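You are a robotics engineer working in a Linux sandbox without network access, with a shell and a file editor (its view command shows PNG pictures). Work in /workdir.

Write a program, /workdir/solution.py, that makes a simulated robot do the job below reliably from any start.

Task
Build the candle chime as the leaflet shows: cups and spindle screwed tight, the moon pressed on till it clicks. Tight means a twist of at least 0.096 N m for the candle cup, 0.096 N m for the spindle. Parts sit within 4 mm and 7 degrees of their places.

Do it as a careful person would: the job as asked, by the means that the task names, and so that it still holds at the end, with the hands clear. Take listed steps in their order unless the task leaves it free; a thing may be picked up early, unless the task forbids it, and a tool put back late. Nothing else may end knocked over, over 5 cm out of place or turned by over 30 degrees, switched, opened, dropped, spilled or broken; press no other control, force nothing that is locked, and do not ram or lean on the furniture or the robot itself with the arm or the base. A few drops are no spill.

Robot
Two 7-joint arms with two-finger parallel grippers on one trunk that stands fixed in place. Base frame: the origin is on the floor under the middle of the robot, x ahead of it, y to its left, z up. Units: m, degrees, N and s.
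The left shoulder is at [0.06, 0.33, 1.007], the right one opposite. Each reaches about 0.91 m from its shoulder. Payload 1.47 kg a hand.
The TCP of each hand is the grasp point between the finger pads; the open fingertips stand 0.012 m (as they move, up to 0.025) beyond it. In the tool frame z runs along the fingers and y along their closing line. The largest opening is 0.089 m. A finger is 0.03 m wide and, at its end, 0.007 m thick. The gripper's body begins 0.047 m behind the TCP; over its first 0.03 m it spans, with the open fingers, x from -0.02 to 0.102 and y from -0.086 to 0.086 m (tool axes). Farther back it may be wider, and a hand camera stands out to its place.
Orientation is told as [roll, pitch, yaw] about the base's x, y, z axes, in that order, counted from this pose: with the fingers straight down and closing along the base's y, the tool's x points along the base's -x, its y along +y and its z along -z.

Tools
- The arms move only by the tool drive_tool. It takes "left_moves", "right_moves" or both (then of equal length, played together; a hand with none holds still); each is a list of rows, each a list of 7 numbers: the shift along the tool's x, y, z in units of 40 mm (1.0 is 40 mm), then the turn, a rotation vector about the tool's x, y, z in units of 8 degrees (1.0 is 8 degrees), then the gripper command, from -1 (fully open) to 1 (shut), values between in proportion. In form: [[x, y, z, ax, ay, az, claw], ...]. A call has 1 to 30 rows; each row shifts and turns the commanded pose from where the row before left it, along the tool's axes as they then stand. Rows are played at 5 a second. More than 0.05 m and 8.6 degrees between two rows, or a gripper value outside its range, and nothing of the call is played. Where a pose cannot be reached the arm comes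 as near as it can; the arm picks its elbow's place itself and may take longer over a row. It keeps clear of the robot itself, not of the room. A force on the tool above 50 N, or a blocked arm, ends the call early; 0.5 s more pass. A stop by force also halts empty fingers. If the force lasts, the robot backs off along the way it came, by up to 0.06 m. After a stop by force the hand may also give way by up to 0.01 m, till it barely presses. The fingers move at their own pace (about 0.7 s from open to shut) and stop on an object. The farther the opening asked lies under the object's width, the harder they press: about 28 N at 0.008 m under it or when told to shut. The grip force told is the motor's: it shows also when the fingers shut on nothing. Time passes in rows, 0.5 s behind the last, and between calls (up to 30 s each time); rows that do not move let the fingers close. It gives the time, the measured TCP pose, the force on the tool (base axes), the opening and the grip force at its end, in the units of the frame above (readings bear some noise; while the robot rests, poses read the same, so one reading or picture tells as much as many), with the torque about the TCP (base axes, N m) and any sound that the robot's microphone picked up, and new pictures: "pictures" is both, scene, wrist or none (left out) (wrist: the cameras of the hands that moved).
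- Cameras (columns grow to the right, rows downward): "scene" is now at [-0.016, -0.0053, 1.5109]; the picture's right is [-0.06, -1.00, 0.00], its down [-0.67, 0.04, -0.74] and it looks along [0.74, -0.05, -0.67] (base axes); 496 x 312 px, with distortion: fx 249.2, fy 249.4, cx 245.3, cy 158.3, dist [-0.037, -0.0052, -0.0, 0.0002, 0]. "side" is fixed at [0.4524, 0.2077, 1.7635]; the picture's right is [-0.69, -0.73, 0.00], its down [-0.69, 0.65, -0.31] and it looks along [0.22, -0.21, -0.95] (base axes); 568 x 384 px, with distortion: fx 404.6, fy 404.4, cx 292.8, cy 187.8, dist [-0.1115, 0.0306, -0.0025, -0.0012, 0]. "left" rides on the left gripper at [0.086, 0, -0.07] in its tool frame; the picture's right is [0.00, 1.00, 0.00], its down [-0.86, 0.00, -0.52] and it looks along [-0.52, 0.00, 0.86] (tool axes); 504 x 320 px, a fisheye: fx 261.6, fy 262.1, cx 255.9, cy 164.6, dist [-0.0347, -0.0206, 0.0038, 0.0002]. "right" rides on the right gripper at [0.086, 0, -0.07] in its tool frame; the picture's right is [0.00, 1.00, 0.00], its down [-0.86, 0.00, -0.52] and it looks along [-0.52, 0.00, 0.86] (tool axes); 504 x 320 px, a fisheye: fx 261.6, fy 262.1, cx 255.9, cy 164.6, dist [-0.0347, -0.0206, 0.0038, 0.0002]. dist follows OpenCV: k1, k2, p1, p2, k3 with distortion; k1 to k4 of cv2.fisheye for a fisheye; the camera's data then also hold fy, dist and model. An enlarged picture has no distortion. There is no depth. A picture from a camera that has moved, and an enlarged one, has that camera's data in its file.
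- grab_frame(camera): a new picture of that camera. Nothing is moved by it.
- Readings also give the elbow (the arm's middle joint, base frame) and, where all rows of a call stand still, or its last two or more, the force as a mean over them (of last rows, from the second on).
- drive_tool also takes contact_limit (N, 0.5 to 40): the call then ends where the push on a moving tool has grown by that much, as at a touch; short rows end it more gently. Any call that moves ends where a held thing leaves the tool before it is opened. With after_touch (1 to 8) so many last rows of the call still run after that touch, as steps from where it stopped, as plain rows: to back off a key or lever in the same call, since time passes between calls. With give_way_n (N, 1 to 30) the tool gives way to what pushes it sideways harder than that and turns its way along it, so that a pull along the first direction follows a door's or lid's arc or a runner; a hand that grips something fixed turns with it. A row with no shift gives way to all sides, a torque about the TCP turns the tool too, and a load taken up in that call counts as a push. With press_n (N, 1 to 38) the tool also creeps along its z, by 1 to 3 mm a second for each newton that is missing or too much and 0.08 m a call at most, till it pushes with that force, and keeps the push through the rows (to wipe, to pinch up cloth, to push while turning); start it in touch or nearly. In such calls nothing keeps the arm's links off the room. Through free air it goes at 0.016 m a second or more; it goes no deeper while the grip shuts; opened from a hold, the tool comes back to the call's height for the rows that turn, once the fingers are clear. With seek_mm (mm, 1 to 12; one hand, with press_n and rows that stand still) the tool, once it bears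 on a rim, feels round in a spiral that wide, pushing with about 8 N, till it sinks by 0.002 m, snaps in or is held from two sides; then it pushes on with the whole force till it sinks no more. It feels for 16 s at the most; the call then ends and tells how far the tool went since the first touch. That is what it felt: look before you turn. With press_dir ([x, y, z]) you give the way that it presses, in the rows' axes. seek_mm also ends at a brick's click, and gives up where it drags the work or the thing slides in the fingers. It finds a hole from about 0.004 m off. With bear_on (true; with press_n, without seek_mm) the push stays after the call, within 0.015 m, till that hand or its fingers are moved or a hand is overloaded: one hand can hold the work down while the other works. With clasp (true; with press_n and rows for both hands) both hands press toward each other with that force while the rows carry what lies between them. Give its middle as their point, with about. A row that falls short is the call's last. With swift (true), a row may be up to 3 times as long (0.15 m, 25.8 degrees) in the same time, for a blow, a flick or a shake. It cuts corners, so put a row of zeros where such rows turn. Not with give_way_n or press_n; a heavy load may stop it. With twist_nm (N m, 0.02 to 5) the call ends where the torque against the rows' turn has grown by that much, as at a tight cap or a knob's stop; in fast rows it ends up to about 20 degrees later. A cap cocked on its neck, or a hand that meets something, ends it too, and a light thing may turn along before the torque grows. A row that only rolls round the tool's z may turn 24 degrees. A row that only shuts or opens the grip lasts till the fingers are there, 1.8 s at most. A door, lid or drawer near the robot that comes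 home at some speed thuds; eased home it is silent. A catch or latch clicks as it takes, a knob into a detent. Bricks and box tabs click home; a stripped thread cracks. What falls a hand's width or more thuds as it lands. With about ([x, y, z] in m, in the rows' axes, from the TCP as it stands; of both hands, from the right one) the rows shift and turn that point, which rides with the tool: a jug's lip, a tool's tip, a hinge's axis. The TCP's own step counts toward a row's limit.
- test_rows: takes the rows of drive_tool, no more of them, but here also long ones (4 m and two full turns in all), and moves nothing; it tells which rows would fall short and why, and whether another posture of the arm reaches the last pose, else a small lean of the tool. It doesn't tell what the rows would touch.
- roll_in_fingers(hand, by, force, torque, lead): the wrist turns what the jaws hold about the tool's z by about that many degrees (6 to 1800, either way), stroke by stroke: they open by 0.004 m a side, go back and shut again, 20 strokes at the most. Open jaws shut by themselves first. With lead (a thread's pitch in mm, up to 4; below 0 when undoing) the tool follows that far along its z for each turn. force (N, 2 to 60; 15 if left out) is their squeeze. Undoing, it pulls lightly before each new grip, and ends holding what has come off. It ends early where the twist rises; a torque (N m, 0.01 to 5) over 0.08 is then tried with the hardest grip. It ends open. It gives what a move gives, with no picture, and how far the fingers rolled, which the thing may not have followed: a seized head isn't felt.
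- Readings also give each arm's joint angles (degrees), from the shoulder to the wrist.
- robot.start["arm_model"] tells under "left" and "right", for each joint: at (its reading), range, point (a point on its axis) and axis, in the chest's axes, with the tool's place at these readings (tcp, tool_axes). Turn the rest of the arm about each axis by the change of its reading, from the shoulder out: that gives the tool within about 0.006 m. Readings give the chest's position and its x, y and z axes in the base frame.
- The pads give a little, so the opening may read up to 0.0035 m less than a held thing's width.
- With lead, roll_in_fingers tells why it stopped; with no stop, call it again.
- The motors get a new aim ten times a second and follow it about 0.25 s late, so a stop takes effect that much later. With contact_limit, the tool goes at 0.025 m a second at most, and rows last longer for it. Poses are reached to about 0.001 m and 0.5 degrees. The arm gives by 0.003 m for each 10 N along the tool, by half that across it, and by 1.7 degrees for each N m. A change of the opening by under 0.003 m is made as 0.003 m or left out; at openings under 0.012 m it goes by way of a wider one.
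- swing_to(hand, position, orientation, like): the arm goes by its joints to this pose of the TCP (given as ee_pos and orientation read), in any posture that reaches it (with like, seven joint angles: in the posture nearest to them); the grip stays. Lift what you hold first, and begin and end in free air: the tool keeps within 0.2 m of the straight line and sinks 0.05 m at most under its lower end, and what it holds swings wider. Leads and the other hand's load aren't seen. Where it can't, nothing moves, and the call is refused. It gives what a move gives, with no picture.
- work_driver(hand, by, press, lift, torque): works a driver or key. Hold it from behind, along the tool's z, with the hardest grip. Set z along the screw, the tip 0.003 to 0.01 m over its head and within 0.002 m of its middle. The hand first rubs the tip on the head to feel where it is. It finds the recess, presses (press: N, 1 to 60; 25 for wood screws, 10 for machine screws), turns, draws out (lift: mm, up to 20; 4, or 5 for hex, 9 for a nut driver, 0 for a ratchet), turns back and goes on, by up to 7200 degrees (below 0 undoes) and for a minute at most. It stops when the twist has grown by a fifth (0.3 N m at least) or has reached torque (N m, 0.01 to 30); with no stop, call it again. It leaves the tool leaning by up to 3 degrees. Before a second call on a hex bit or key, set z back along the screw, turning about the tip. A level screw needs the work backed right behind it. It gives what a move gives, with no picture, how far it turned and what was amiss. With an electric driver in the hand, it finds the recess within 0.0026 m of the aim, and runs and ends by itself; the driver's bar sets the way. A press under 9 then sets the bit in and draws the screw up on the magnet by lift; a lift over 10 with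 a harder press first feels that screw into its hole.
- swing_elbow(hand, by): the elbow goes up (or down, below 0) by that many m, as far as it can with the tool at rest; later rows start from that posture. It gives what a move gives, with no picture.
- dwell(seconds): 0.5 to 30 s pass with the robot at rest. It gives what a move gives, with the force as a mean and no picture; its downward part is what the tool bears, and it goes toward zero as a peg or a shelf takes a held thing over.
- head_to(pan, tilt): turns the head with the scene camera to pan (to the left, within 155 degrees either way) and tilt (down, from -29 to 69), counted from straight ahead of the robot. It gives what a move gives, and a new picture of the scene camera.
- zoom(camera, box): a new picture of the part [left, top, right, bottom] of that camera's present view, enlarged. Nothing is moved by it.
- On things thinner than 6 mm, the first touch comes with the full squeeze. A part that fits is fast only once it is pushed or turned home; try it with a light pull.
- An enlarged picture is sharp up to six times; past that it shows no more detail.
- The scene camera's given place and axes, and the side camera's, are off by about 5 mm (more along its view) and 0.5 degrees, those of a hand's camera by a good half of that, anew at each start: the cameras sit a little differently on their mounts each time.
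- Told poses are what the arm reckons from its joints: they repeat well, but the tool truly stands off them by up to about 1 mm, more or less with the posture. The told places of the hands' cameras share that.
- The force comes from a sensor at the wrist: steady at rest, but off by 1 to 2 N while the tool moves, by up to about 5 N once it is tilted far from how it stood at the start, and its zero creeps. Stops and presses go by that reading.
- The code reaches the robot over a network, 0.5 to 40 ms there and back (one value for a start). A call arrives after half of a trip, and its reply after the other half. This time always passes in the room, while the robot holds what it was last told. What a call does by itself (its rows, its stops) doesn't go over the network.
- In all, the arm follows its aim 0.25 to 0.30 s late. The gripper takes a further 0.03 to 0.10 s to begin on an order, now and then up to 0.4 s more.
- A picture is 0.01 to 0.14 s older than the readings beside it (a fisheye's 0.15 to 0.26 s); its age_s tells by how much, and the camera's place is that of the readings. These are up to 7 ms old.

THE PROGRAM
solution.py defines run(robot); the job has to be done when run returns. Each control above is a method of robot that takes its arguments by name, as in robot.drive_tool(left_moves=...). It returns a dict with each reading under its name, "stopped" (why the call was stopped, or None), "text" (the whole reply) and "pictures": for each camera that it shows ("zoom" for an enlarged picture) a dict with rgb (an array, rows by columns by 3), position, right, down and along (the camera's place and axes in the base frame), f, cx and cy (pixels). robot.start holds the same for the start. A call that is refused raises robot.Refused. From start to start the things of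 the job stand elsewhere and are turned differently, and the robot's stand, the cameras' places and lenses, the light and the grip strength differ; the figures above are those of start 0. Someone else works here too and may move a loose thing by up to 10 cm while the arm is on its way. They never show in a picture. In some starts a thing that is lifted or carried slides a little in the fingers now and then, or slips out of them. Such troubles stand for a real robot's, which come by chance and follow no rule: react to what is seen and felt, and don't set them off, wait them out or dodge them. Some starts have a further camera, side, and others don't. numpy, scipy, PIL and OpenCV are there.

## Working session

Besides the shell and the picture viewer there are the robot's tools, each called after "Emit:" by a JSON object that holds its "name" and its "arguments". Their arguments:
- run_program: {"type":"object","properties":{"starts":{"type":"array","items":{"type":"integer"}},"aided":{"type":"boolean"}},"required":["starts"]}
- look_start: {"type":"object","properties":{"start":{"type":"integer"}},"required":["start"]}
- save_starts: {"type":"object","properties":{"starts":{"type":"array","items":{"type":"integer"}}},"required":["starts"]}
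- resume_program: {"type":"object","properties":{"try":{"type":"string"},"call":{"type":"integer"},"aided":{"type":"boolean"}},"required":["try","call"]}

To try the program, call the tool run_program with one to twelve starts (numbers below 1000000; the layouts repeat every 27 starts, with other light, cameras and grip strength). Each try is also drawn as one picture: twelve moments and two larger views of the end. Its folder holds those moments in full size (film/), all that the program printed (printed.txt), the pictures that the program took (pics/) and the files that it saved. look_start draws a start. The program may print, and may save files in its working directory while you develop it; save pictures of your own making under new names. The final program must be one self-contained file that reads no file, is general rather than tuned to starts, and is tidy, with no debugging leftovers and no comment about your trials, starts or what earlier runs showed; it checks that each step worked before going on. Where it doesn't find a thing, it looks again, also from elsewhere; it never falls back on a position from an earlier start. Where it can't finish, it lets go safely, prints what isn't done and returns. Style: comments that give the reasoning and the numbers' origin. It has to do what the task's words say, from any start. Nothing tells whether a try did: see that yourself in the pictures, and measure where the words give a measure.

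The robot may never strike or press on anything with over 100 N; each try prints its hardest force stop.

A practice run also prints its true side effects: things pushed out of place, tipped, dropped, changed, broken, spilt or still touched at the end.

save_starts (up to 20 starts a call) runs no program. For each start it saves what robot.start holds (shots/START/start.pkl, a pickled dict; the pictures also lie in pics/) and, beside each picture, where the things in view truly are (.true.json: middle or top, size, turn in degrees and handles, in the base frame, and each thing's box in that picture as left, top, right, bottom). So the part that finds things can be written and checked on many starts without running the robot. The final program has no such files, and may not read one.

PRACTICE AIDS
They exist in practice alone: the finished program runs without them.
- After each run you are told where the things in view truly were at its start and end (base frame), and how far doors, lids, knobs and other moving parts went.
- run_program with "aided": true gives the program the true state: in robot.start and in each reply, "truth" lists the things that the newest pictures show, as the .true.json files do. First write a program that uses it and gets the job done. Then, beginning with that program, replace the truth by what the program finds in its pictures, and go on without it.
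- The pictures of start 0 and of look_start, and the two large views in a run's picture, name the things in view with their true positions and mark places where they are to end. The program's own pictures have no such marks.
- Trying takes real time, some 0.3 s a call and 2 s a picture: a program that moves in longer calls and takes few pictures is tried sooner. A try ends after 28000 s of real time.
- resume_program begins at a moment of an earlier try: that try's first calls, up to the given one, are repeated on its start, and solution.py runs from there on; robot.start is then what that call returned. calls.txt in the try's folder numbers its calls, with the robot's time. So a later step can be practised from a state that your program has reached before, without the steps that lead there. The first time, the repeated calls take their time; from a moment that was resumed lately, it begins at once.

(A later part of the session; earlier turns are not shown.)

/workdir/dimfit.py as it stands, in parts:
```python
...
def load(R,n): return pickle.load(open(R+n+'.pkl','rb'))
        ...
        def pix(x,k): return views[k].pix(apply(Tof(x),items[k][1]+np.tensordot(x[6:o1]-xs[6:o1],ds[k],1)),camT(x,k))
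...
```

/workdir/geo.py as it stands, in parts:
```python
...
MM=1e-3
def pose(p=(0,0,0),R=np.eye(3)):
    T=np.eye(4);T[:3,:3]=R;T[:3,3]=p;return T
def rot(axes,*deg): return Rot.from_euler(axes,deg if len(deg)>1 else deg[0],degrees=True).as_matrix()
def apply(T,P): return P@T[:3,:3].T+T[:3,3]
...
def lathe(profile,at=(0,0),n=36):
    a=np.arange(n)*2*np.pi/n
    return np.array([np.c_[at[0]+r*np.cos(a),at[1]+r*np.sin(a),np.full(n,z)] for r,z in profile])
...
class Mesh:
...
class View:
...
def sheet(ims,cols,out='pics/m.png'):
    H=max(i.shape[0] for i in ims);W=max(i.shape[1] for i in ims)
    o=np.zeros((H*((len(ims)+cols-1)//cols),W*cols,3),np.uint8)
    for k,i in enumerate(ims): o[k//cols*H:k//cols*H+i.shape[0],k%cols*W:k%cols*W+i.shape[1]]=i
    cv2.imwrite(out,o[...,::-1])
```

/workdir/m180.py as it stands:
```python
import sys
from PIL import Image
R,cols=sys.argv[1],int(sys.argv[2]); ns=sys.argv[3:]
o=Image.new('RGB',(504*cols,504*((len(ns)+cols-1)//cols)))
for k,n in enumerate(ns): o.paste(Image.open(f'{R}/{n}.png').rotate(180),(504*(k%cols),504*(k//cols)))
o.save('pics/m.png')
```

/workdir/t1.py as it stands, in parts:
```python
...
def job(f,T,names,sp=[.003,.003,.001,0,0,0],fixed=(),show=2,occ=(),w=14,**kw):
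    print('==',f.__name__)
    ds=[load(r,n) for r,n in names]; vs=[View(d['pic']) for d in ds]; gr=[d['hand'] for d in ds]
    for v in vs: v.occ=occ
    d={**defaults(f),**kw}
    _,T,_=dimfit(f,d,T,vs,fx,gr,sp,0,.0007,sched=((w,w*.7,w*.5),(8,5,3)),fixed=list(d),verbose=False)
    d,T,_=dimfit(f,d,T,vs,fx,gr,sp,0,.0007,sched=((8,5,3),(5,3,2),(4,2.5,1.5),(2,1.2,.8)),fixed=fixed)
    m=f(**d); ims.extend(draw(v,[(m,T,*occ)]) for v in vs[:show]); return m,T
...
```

View /workdir/pics/m.png

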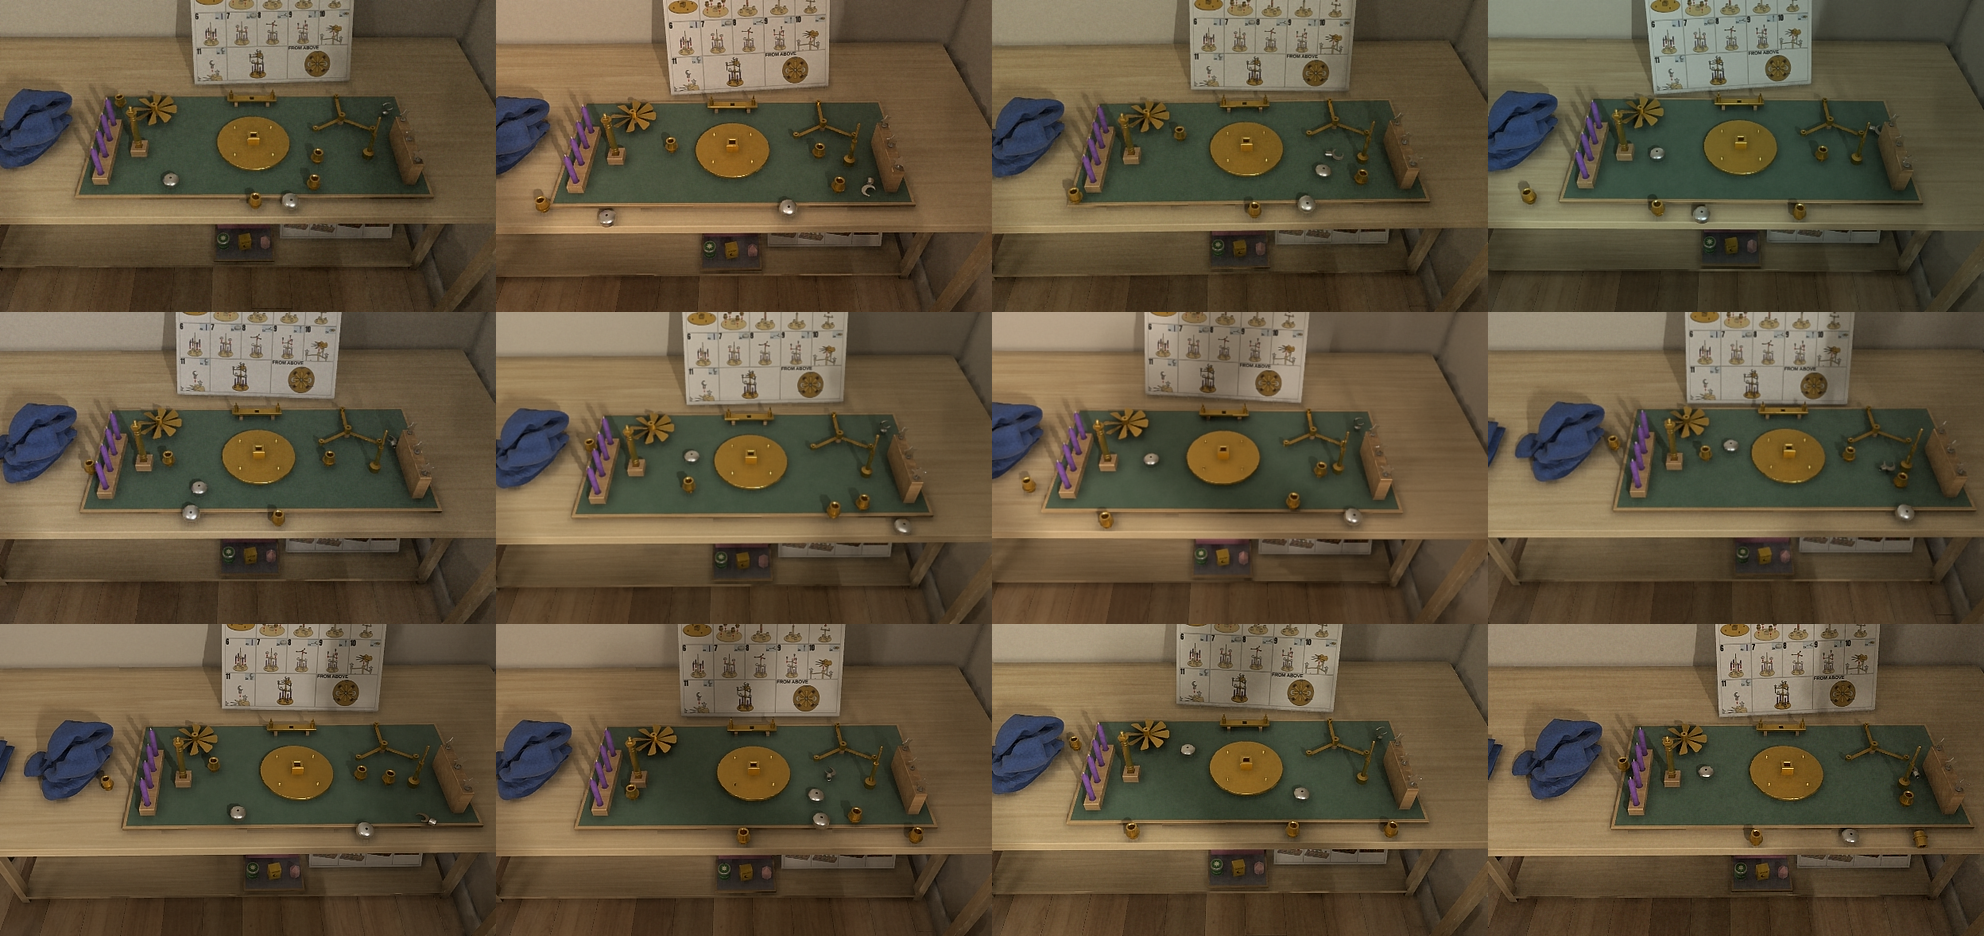

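```bash
cd /workdir && cat > t4.py <<'EOF'
from dimfit import *
R2='runs/009_start0/'
fx=pickle.load(open('runs/008_start0/fix2.pk','rb'))
def tip(w): return 12+np.sqrt(55**2-(w/2-8.8)**2)-42
def boxes(w):
    t=tip(w);h=w/2
    side=[(-15,15,h,h+7,t-11,t),(-15,15,h,h+14,t-43,t-11),(-10,10,h+6,h+24,t-52,t-36),(-15,15,h+4,h+35,t-70,t-46),(-15,15,20,max(62,h+42),-98,t-58)]
    return np.array(side+[(a,b,-d,-c,e,f) for a,b,c,d,e,f in side]+[(-21,34,-30,30,-80,-47),(-37,40,-54,54,-165,-75),(-57,-30,-20,20,-122,-81),(74,114,-15,15,-100,-66)],float)
ims=[]
for n in ['grip30_89','grip30_40','grip30_12','grip120_89','grip120_40','grip120_12']:
    v=View(load(R2,n)['pic'],fx['left']); phi=int(n[4:].split('_')[0]); w=int(n.split('_')[1])
    Tt=pose([.5483,-.0695,.9587],rot('z',phi)@np.diag([1,-1,-1]))
    im=cv2.resize(np.clip((v.rgb/255.)**.55*290,0,255).astype(np.uint8),None,fx=1.3,fy=1.3,interpolation=cv2.INTER_CUBIC)
    for b in boxes(w):
        C=np.array([(x,y,z) for x in b[:2] for y in b[2:4] for z in b[4:]])*MM
        u=(v.pix(apply(Tt,C))*1.3).astype(np.int32)
        cv2.polylines(im,[cv2.convexHull(u)],True,(0,255,255),1)
    ims.append(im[::-1,::-1] if im[0,0,0]<0 else im)
sheet(ims,3)
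EOF
python t4.py
```

```text
(no output)
```

View /workdir/pics/m.png

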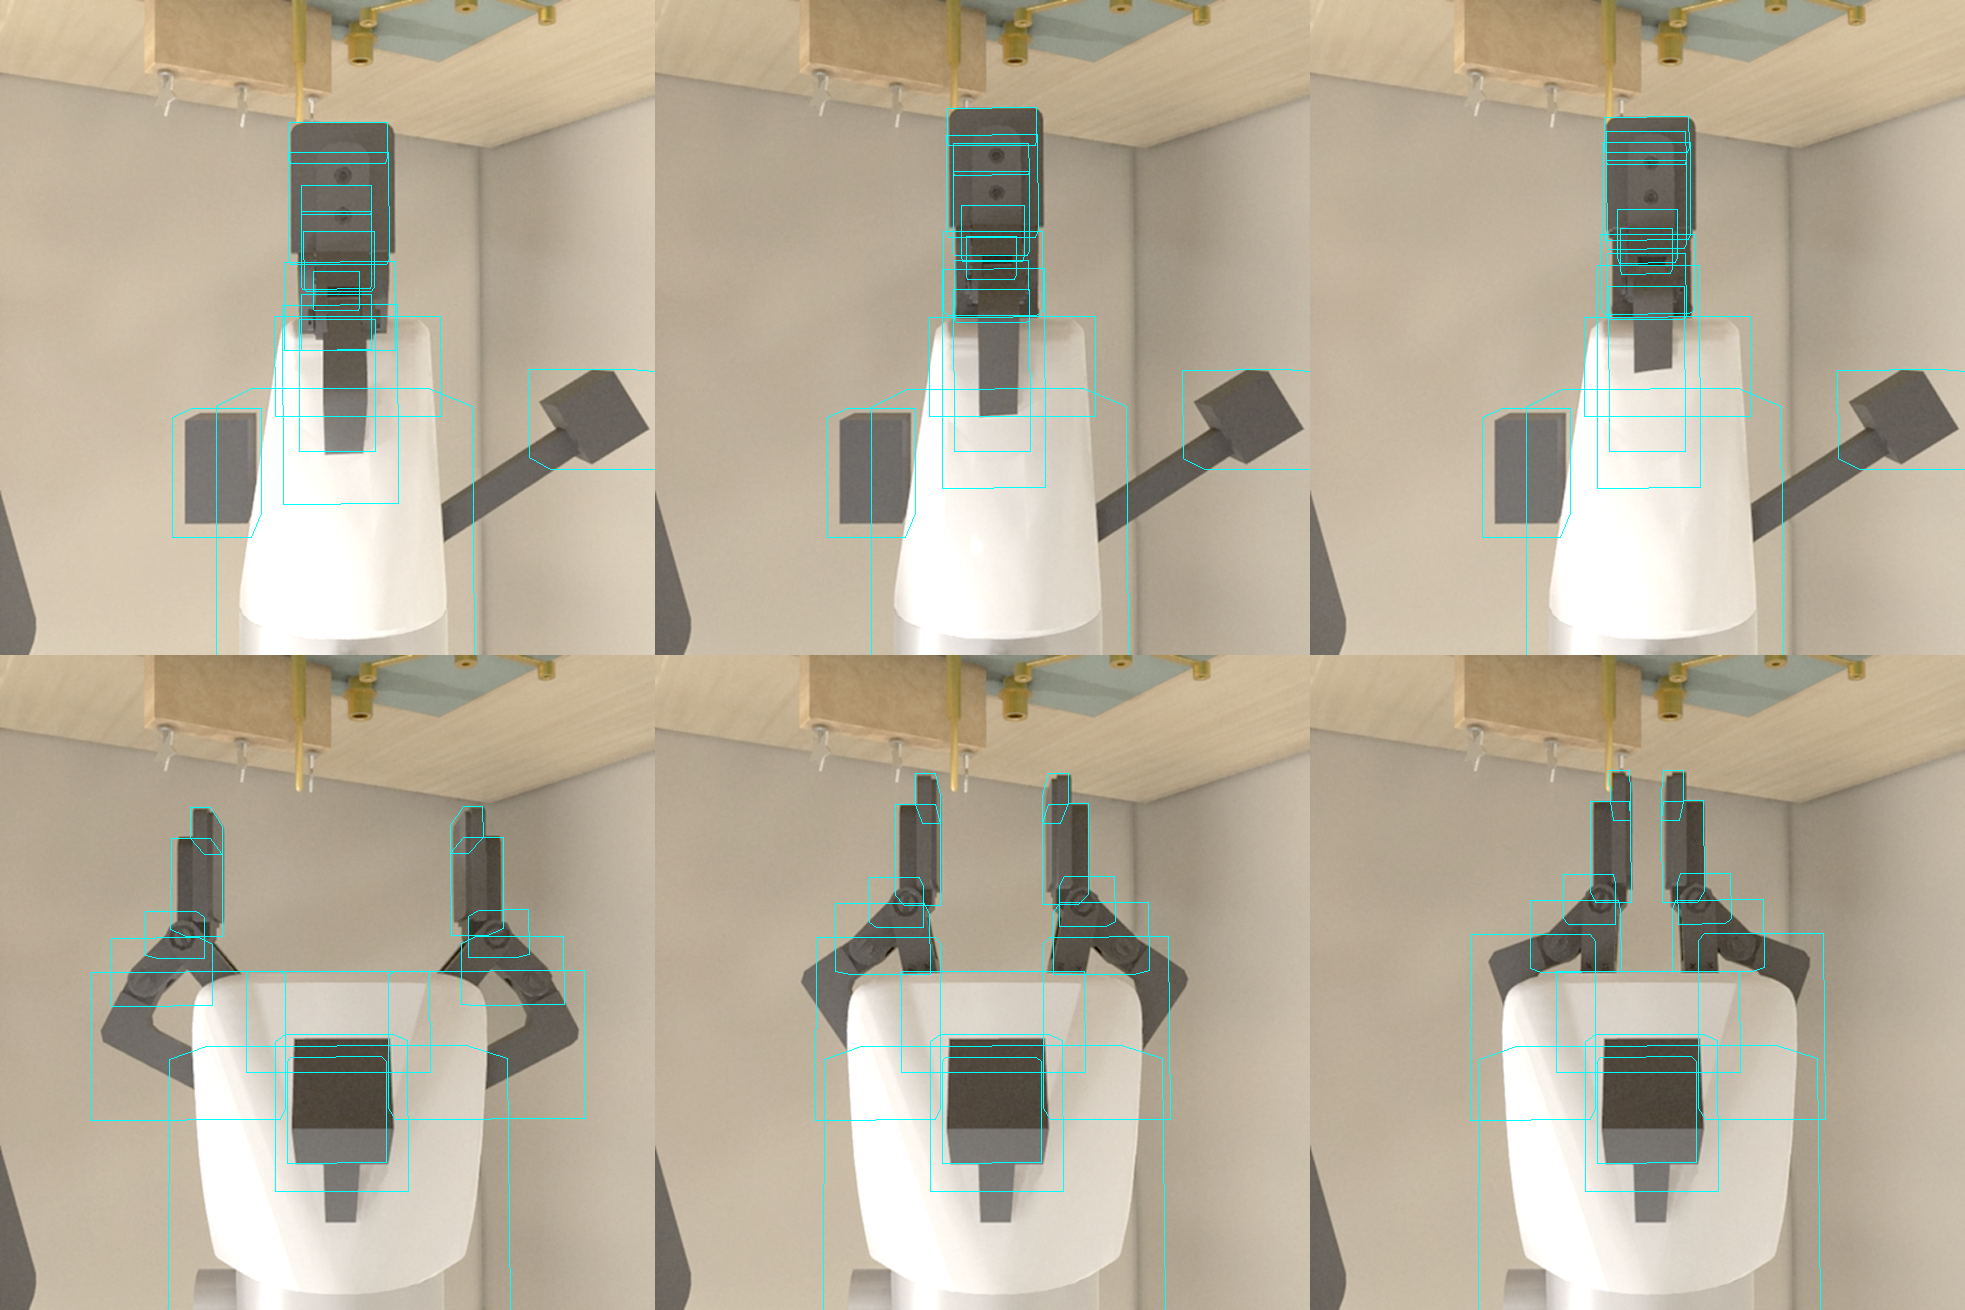

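```bash
cd /workdir && cat > t5.py <<'EOF'
from t1 import *
ims.clear()
def moon2(hr=7,h=12.2,nz=15,nr=2.5,cz=29,ro=14.3,cx=0.,ri=10.3,ix=5,t=2.2,hi=2.6,op=30):
    x=(ro*ro-ri*ri+ix*ix)/(2*ix); y=np.sqrt(ro*ro-x*x); o=np.radians(op)
    a=np.linspace(np.arctan2(y,x),2*np.pi-np.arctan2(y,x),25)+o; b=np.linspace(np.arctan2(y,x-ix),2*np.pi-np.arctan2(y,x-ix),25)+o
    O=np.c_[cx+ro*np.cos(a),cz+ro*np.sin(a)]; I=np.c_[cx+ix*np.cos(o)+ri*np.cos(b),cz+ix*np.sin(o)+ri*np.sin(b)]
    V=np.stack([np.c_[p[:,0],np.full(25,s*t/2),p[:,1]] for p,s in((O,-1),(O,1),(I,1),(I,-1))],1)
    return Mesh(lathe([(0,10),(hi,10),(hi,0),(hr,0),(hr,h),(nr,nz),(0,nz)]),V)
a=np.array([-.93,-.36,-.08]);a/=np.linalg.norm(a)
for sg in(1,-1):
  x=np.cross(a,[0,0,1.])*sg;x/=np.linalg.norm(x);Rm=np.c_[x,np.cross(a,x),a]
  m,T=job(moon2,pose([.6624,-.2405,.7576],Rm),[(R2,'moon_top'),(R2,'spindle_top'),(R,'carrier_side'),(R,'spindle_side'),(R2,'strk_top')],[.003,.003,.001,.1,.1,.1],show=3,w=16,ix=5.5,fixed=['op'])
  print(T, apply(T,m.pts)[:,2].min())
  if sg==1: keep=T
  ds=[load(r,n) for r,n in [(R2,'moon_top'),(R2,'spindle_top'),(R,'carrier_side'),(R,'spindle_side'),(R2,'strk_top')]]
sheet([cv2.resize(i,None,fx=1.2,fy=1.2) for i in ims],3)
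d=load(R2,'moon_top'); print({k:v for k,v in d['pic'].items() if k!='rgb'},d['pos'],d['ori'])
EOF
python t5.py
```

```text
score 0.75 pos [ 0.6923 -0.0396  0.7491] rot [0.09 0.   0.  ] {'r': 84.86, 'h': 8.24, 'rb': 2.5, 's': 43.0, 'sr': 2.65, 'sh': 7.65, 'q': 13.03, 'qh': 22.0, 'qc': 1.0, 'hi': 6.34, 'hc': 1.55}
{'left': array([-1.79,  2.75,  4.03,  0.36, -0.2 ,  0.01]), 'right': array([-2.88, -0.09, -5.88,  0.22, -0.09, -0.05])}
view off [[0.49, 0.06, -0.43], [0.04, 0.03, -1.06], [-0.0, -0.69, 0.4], [-0.27, -0.56, 0.4], [-0.16, -0.38, -0.26], [-0.05, 0.33, 0.73], [-0.58, 0.03, 0.43], [-0.68, 0.02, 0.18], [-0.03, 0.12, -0.77], [0.05, 0.06, 0.38], [0.3, 0.93, 0.08], [0.05, -0.12, 0.22], [-0.02, 0.93, 0.15], [0.82, -0.55, -0.19], [0.04, -0.23, -0.26]]
== moon2
score 0.50 pos [ 0.662  -0.2396  0.7577] rot [110.38  11.26 -95.15] {'hr': 6.99, 'h': 12.11, 'nz': 14.59, 'nr': 2.37, 'cz': 27.4, 'ro': 13.42, 'cx': 0.21, 'ri': 12.79, 'ix': 7.38, 't': 0.77, 'hi': 3.34, 'op': 30.0}
view off [[-0.17, -0.11, -0.67], [-0.45, -0.4, 0.42], [0.16, 0.39, -0.03], [0.21, 0.54, 0.19], [0.32, -0.47, -0.31]]
[[-0.3416  0.1518 -0.9275  0.662 ]
 [ 0.9194 -0.151  -0.3633 -0.2396]
 [-0.1952 -0.9768 -0.088   0.7577]
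 [ 0.      0.      0.      1.    ]] 0.7497147175169819
== moon2
score 0.75 pos [ 0.662  -0.2396  0.7576] rot [-69.82 -14.88  95.87] {'hr': 7.03, 'h': 12.11, 'nz': 15.03, 'nr': 2.0, 'cz': 28.03, 'ro': 14.06, 'cx': 0.02, 'ri': 10.12, 'ix': 4.76, 't': 2.27, 'hi': 3.36, 'op': 30.0}
view off [[-0.17, -0.22, -0.03], [-0.15, -0.06, -0.15], [-0.07, 0.44, -0.12], [0.27, 0.49, 0.11], [0.18, -0.65, -0.17]]
[[ 0.3334 -0.184  -0.9247  0.662 ]
 [-0.9072  0.2045 -0.3678 -0.2396]
 [ 0.2568  0.9614 -0.0988  0.7576]
 [ 0.      0.      0.      1.    ]] 0.7494777760783432
{'position': array([ 0.6641, -0.2449,  0.9746]), 'right': array([-0.0004, -1.    , -0.0022]), 'down': array([-0.9943,  0.0002,  0.1061]), 'along': array([-0.1061,  0.0021, -0.9943]), 'f': 1539.1, 'cx': 257.1, 'cy': 249.4, 'age_s': 0.247} [0.6151, -0.2455, 0.8737] [0.0, 25.1, 180.0]
```

View /workdir/pics/m.png

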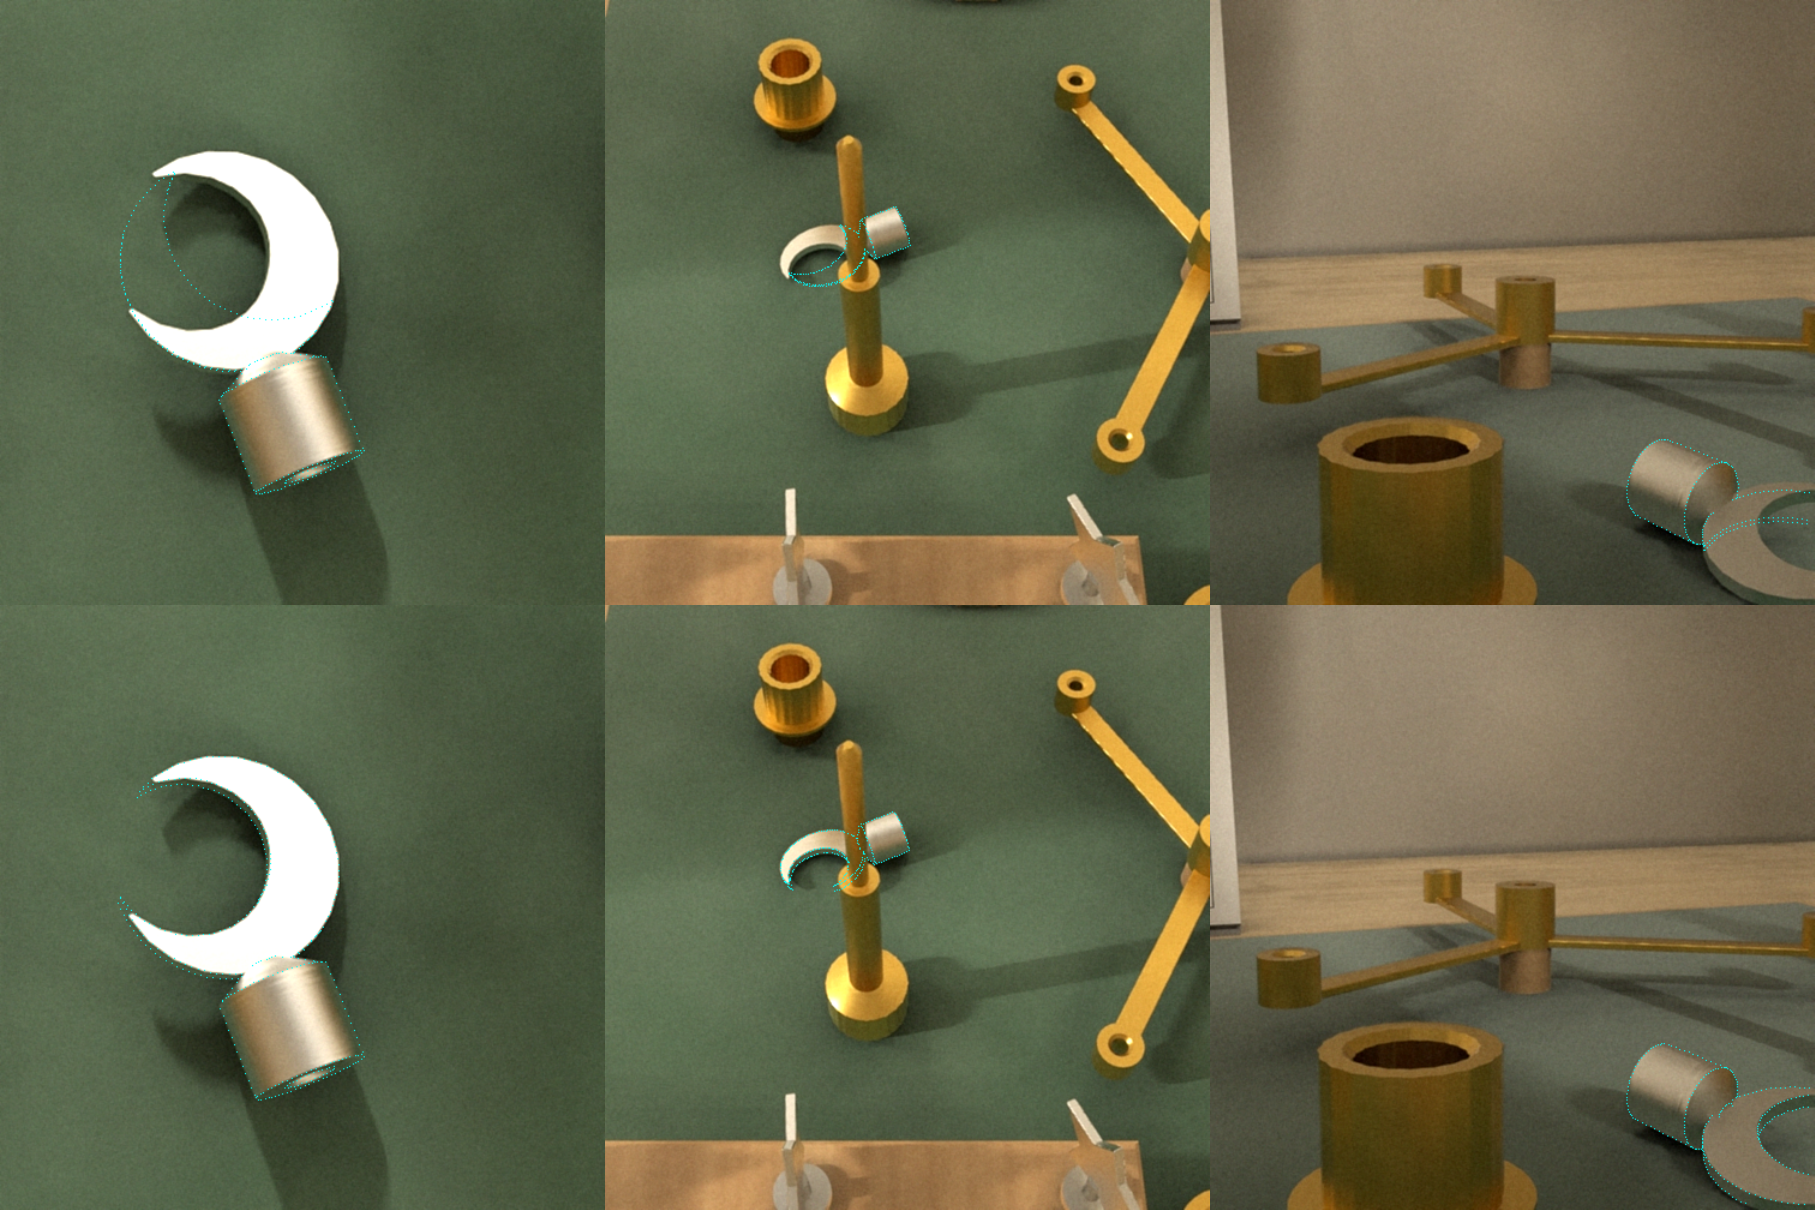

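```bash
mkdir -p /workdir/src && cd /workdir
cat > src/a_geometry.py <<'EOF'
"""Builds the candle chime of the leaflet with two arms.

The program knows the kit's shapes but no places. It finds every part by
matching its outline to the cameras' pictures, searches a grip that is free
both where the part lies and where it goes, and measures part and seat together
with both hand cameras just before each joint is made. Joints are made under a
force limit and checked afterwards.

Lengths are in m (shapes in mm), angles in degrees unless said otherwise. Poses
are 4 x 4 matrices in the robot's base frame; most functions take stacks of them.
"""
import itertools
from dataclasses import dataclass, field

import cv2
import numpy as np
from scipy.sparse.csgraph import dijkstra
from scipy.spatial import cKDTree
from scipy.spatial.transform import Rotation

MM = 0.001
DEG = np.pi / 180
UP = np.array([0.0, 0.0, 1.0])
RANDOM = np.random.default_rng(0)


class Trouble(Exception):
    """A step did not work; the message says what was seen or felt."""


# ------------------------------------------------------------------ geometry

def pose(position=(0, 0, 0), rotation=np.eye(3)):
    position = np.asarray(position, float)
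    T = np.zeros(np.broadcast_shapes(position.shape[:-1], rotation.shape[:-2]) + (4, 4))
    T[..., :3, :3], T[..., :3, 3], T[..., 3, 3] = rotation, position, 1
    return T


def vector(x=0, y=0, z=0):
    return np.stack(np.broadcast_arrays(x, y, z), -1).astype(float)


def spin(rotvec):
    """Rotation matrices of rotation vectors (radians)."""
    return Rotation.from_rotvec(rotvec.reshape(-1, 3)).as_matrix().reshape(rotvec.shape + (3,))


def turn(x=0, y=0, z=0):
    """The pose that turns about the fixed x, y and z axes, in that order."""
    return pose(rotation=spin(vector(z=z) * DEG) @ spin(vector(y=y) * DEG) @ spin(vector(x=x) * DEG))


def move(x=0, y=0, z=0):
    return pose(vector(x, y, z))


def shift(x):
    """The pose of a correction: a translation and a rotation vector."""
    return pose(x[..., :3], spin(x[..., 3:]))


def inverse(T):
    R = np.swapaxes(T[..., :3, :3], -1, -2)
    return pose(-(R @ T[..., :3, 3:])[..., 0], R)


def apply(T, points):
    return points @ np.swapaxes(T[..., :3, :3], -1, -2) + T[..., None, :3, 3]


def dot(a, b):
    return (a * b).sum(-1)


def length(v):
    return np.sqrt(dot(v, v))


def unit(v):
    return v / (length(v)[..., None] + 1e-12)


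def angle(a, b):
    return np.arccos(np.clip(dot(unit(a), unit(b)), -1, 1)) / DEG


def angle_about(axis, a, b):
    """The signed angle from a to b, both at right angles to the axis."""
    return np.arctan2(dot(np.cross(a, b), axis), dot(a, b)) / DEG


def bearing(v):
    return np.arctan2(v[..., 1], v[..., 0]) / DEG


def wrap(degrees, period=360):
    return (degrees + period / 2) % period - period / 2


def rotvec(T):
    return Rotation.from_matrix(T[..., :3, :3]).as_rotvec()


def apart(A, B):
    """Distance and angle between poses."""
    cosine = ((A[..., :3, :3] * B[..., :3, :3]).sum((-1, -2)) - 1) / 2
    return length(A[..., :3, 3] - B[..., :3, 3]), np.arccos(np.clip(cosine, -1, 1)) / DEG


def line(A, B, step, degrees=8.0):
    """Evenly spaced poses from just after A to B."""
    distance, twist = apart(A, B)
    count = max(1, int(np.ceil(max(distance / step, twist / degrees) - 1e-6)))
    t = np.arange(1, count + 1)[:, None] / count
    return pose(A[:3, 3] + t * (B[:3, 3] - A[:3, 3]), A[:3, :3] @ spin(t * rotvec(inverse(A) @ B)))


def thinned(points, cell):
    """One of the points in each cube; the cubes' size may differ from point to point."""
    cell = np.broadcast_to(cell, len(points))
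    index = np.floor(points / cell[:, None]).astype(np.int64) @ [1, 1 << 14, 1 << 28]
    return points[np.unique(index + ((cell * 1e4).astype(np.int64) << 44), return_index=True)[1]]


def grid(*axes):
    return np.stack(np.meshgrid(*axes, indexing="ij"), -1).reshape(-1, len(axes))


def search(cost, low, high, first=1500, batch=250, rounds=8, keep=25, seeds=()):
    """Minimises cost(rows of parameters, bar) in a box by a small evolution strategy.

    The costs here have many valleys and hard walls, so it starts from random
    samples and then varies the best, at step sizes from coarse to fine. A cost
    need not be worked out exactly once it is known to lie above the bar.
    Gives the best parameters and their cost.
    """
    low, high = np.array(low, float), np.array(high, float)
    best = np.vstack([RANDOM.uniform(low, high, (first, len(low))), *seeds])
    costs = cost(best, np.inf)
    for _ in range(rounds):
        order = np.argsort(costs)[:keep]
        best, costs = best[order], costs[order]
        size = 10 ** RANDOM.uniform(-2.3, -0.5, (batch, 1)) * (RANDOM.random((batch, len(low))) < 0.6)
        parents = best[(RANDOM.random(batch) ** 2 * len(best)).astype(int)]
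        trial = np.clip(parents + size * (high - low) * RANDOM.normal(size=size.shape), low, high)
        best, costs = np.vstack([best, trial]), np.r_[costs, cost(trial, costs[-1])]
    return best[costs.argmin()], costs.min()


# -------------------------------------------------------------------- shapes
# A solid is a "loft": a stack of closed rings with equally many corners, in mm.

def lathe(profile, at=(0, 0), sides=36):
    """A round solid from its (radius, height) profile."""
    a = np.arange(sides) * 2 * np.pi / sides
    return np.array([vector(at[0] + r * np.cos(a), at[1] + r * np.sin(a), z) for r, z in profile])


def prism(profile, at=(0, 0)):
    """A solid with rectangular rings from its (half length, half width, height) profile."""
    corners = np.array([(1, 1), (-1, 1), (-1, -1), (1, -1)])
    return np.array([vector(*(at + corners * (x, y)).T, z) for x, y, z in profile])


def square(profile):
    return prism([(half, half, z) for half, z in profile])


def box(x, y, bottom, top, at=(0, 0)):
    return prism([(0, 0, bottom), (x, y, bottom), (x, y, top), (0, 0, top)], at)


def plate(outline, thickness, middle):
    """A flat solid in the x-z plane whose whole outline is seen from its middle."""
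    x, z = np.transpose(outline)
    return np.array([vector(middle[0] + k * (x - middle[0]), side * thickness / 2, middle[1] + k * (z - middle[1]))
                     for k, side in ((0, -1), (1, -1), (1, 1), (0, 1))])


def turned(loft, **angles):
    return loft @ turn(**angles)[:3, :3].T


class Mesh:
    """Solids as triangles (for hiding), edges (for outlines) and a skin of points (for clearance)."""

    def __init__(self, *lofts):
        self.lofts = lofts
        triangles, edges, skin = [], [], []
        for loft in lofts:
            rings = loft * MM
            ahead = np.roll(rings, -1, 1)
            a, b, c, d = rings[:-1], ahead[:-1], ahead[1:], rings[1:]
            normal = np.cross(c - a, d - b)
            if dot(normal, a + b + c + d - 4 * rings.mean((0, 1))).sum() < 0:
                normal, b, d = -normal, d, b
            normal = unit(normal)
            triangles += [np.stack(corners, 2).reshape(-1, 3, 3) for corners in ((a, b, c), (a, c, d))]
            edges.append(np.stack([rings[1:-1], ahead[1:-1], normal[:-1], normal[1:]], 2).reshape(-1, 4, 3))
            edges.append(np.stack([rings[:-1], rings[1:], np.roll(normal, 1, 1), normal], 2).reshape(-1, 4, 3))
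            for p, q, r, s in np.stack([a, b, c, d], 2).reshape(-1, 4, 3):
                u, v = (np.linspace(0, 1, 2 + int(max(length(e), length(f)) / (1.5 * MM)))[:, None]
                        for e, f in ((q - p, r - s), (s - p, r - q)))
                skin.append(((1 - v[:, None]) * (p + u * (q - p)) + v[:, None] * (s + u * (r - s))).reshape(-1, 3))
        triangles = np.concatenate(triangles)
        self.triangles = triangles[length(np.cross(*np.diff(triangles, axis=1).swapaxes(0, 1))) > 1e-12]
        self.skin = thinned(np.concatenate(skin), 2 * MM)
        self.middle = (self.skin.min(0) + self.skin.max(0)) / 2
        self.radius = length(self.skin - self.middle).max()

        # Every edge between two differently facing faces is cut into pieces of 1 mm at most.
        start, end, left, right = np.concatenate(edges).swapaxes(0, 1)
        pieces = np.ceil(length(end - start) / MM - 1e-6).astype(int) * (dot(left, right) < 0.9999)
        i = np.repeat(np.arange(len(pieces)), pieces)
        self.along = (end - start)[i] / pieces[i, None]
        self.points = start[i] + self.along * (np.arange(len(i)) - (np.cumsum(pieces) - pieces)[i] + 0.5)[:, None]
        self.left, self.right = left[i], right[i]
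        self.sharp = dot(self.left, self.right) < np.cos(30 * DEG)

    def edges_from(self, eye):
        """The pieces that show as lines from the eye: the silhouette and sharp edges in front."""
        left, right = dot(self.left, eye - self.points) > 0, dot(self.right, eye - self.points) > 0
        return np.flatnonzero((left != right) | (self.sharp & left))
EOF
python m180.py runs/008_start0 4 column_side coltop_side bar_side spindle_side star_side strk_top vane_side bell_side 2>&1; cp pics/m.png pics/m1.png
```

```text
(no output)
```

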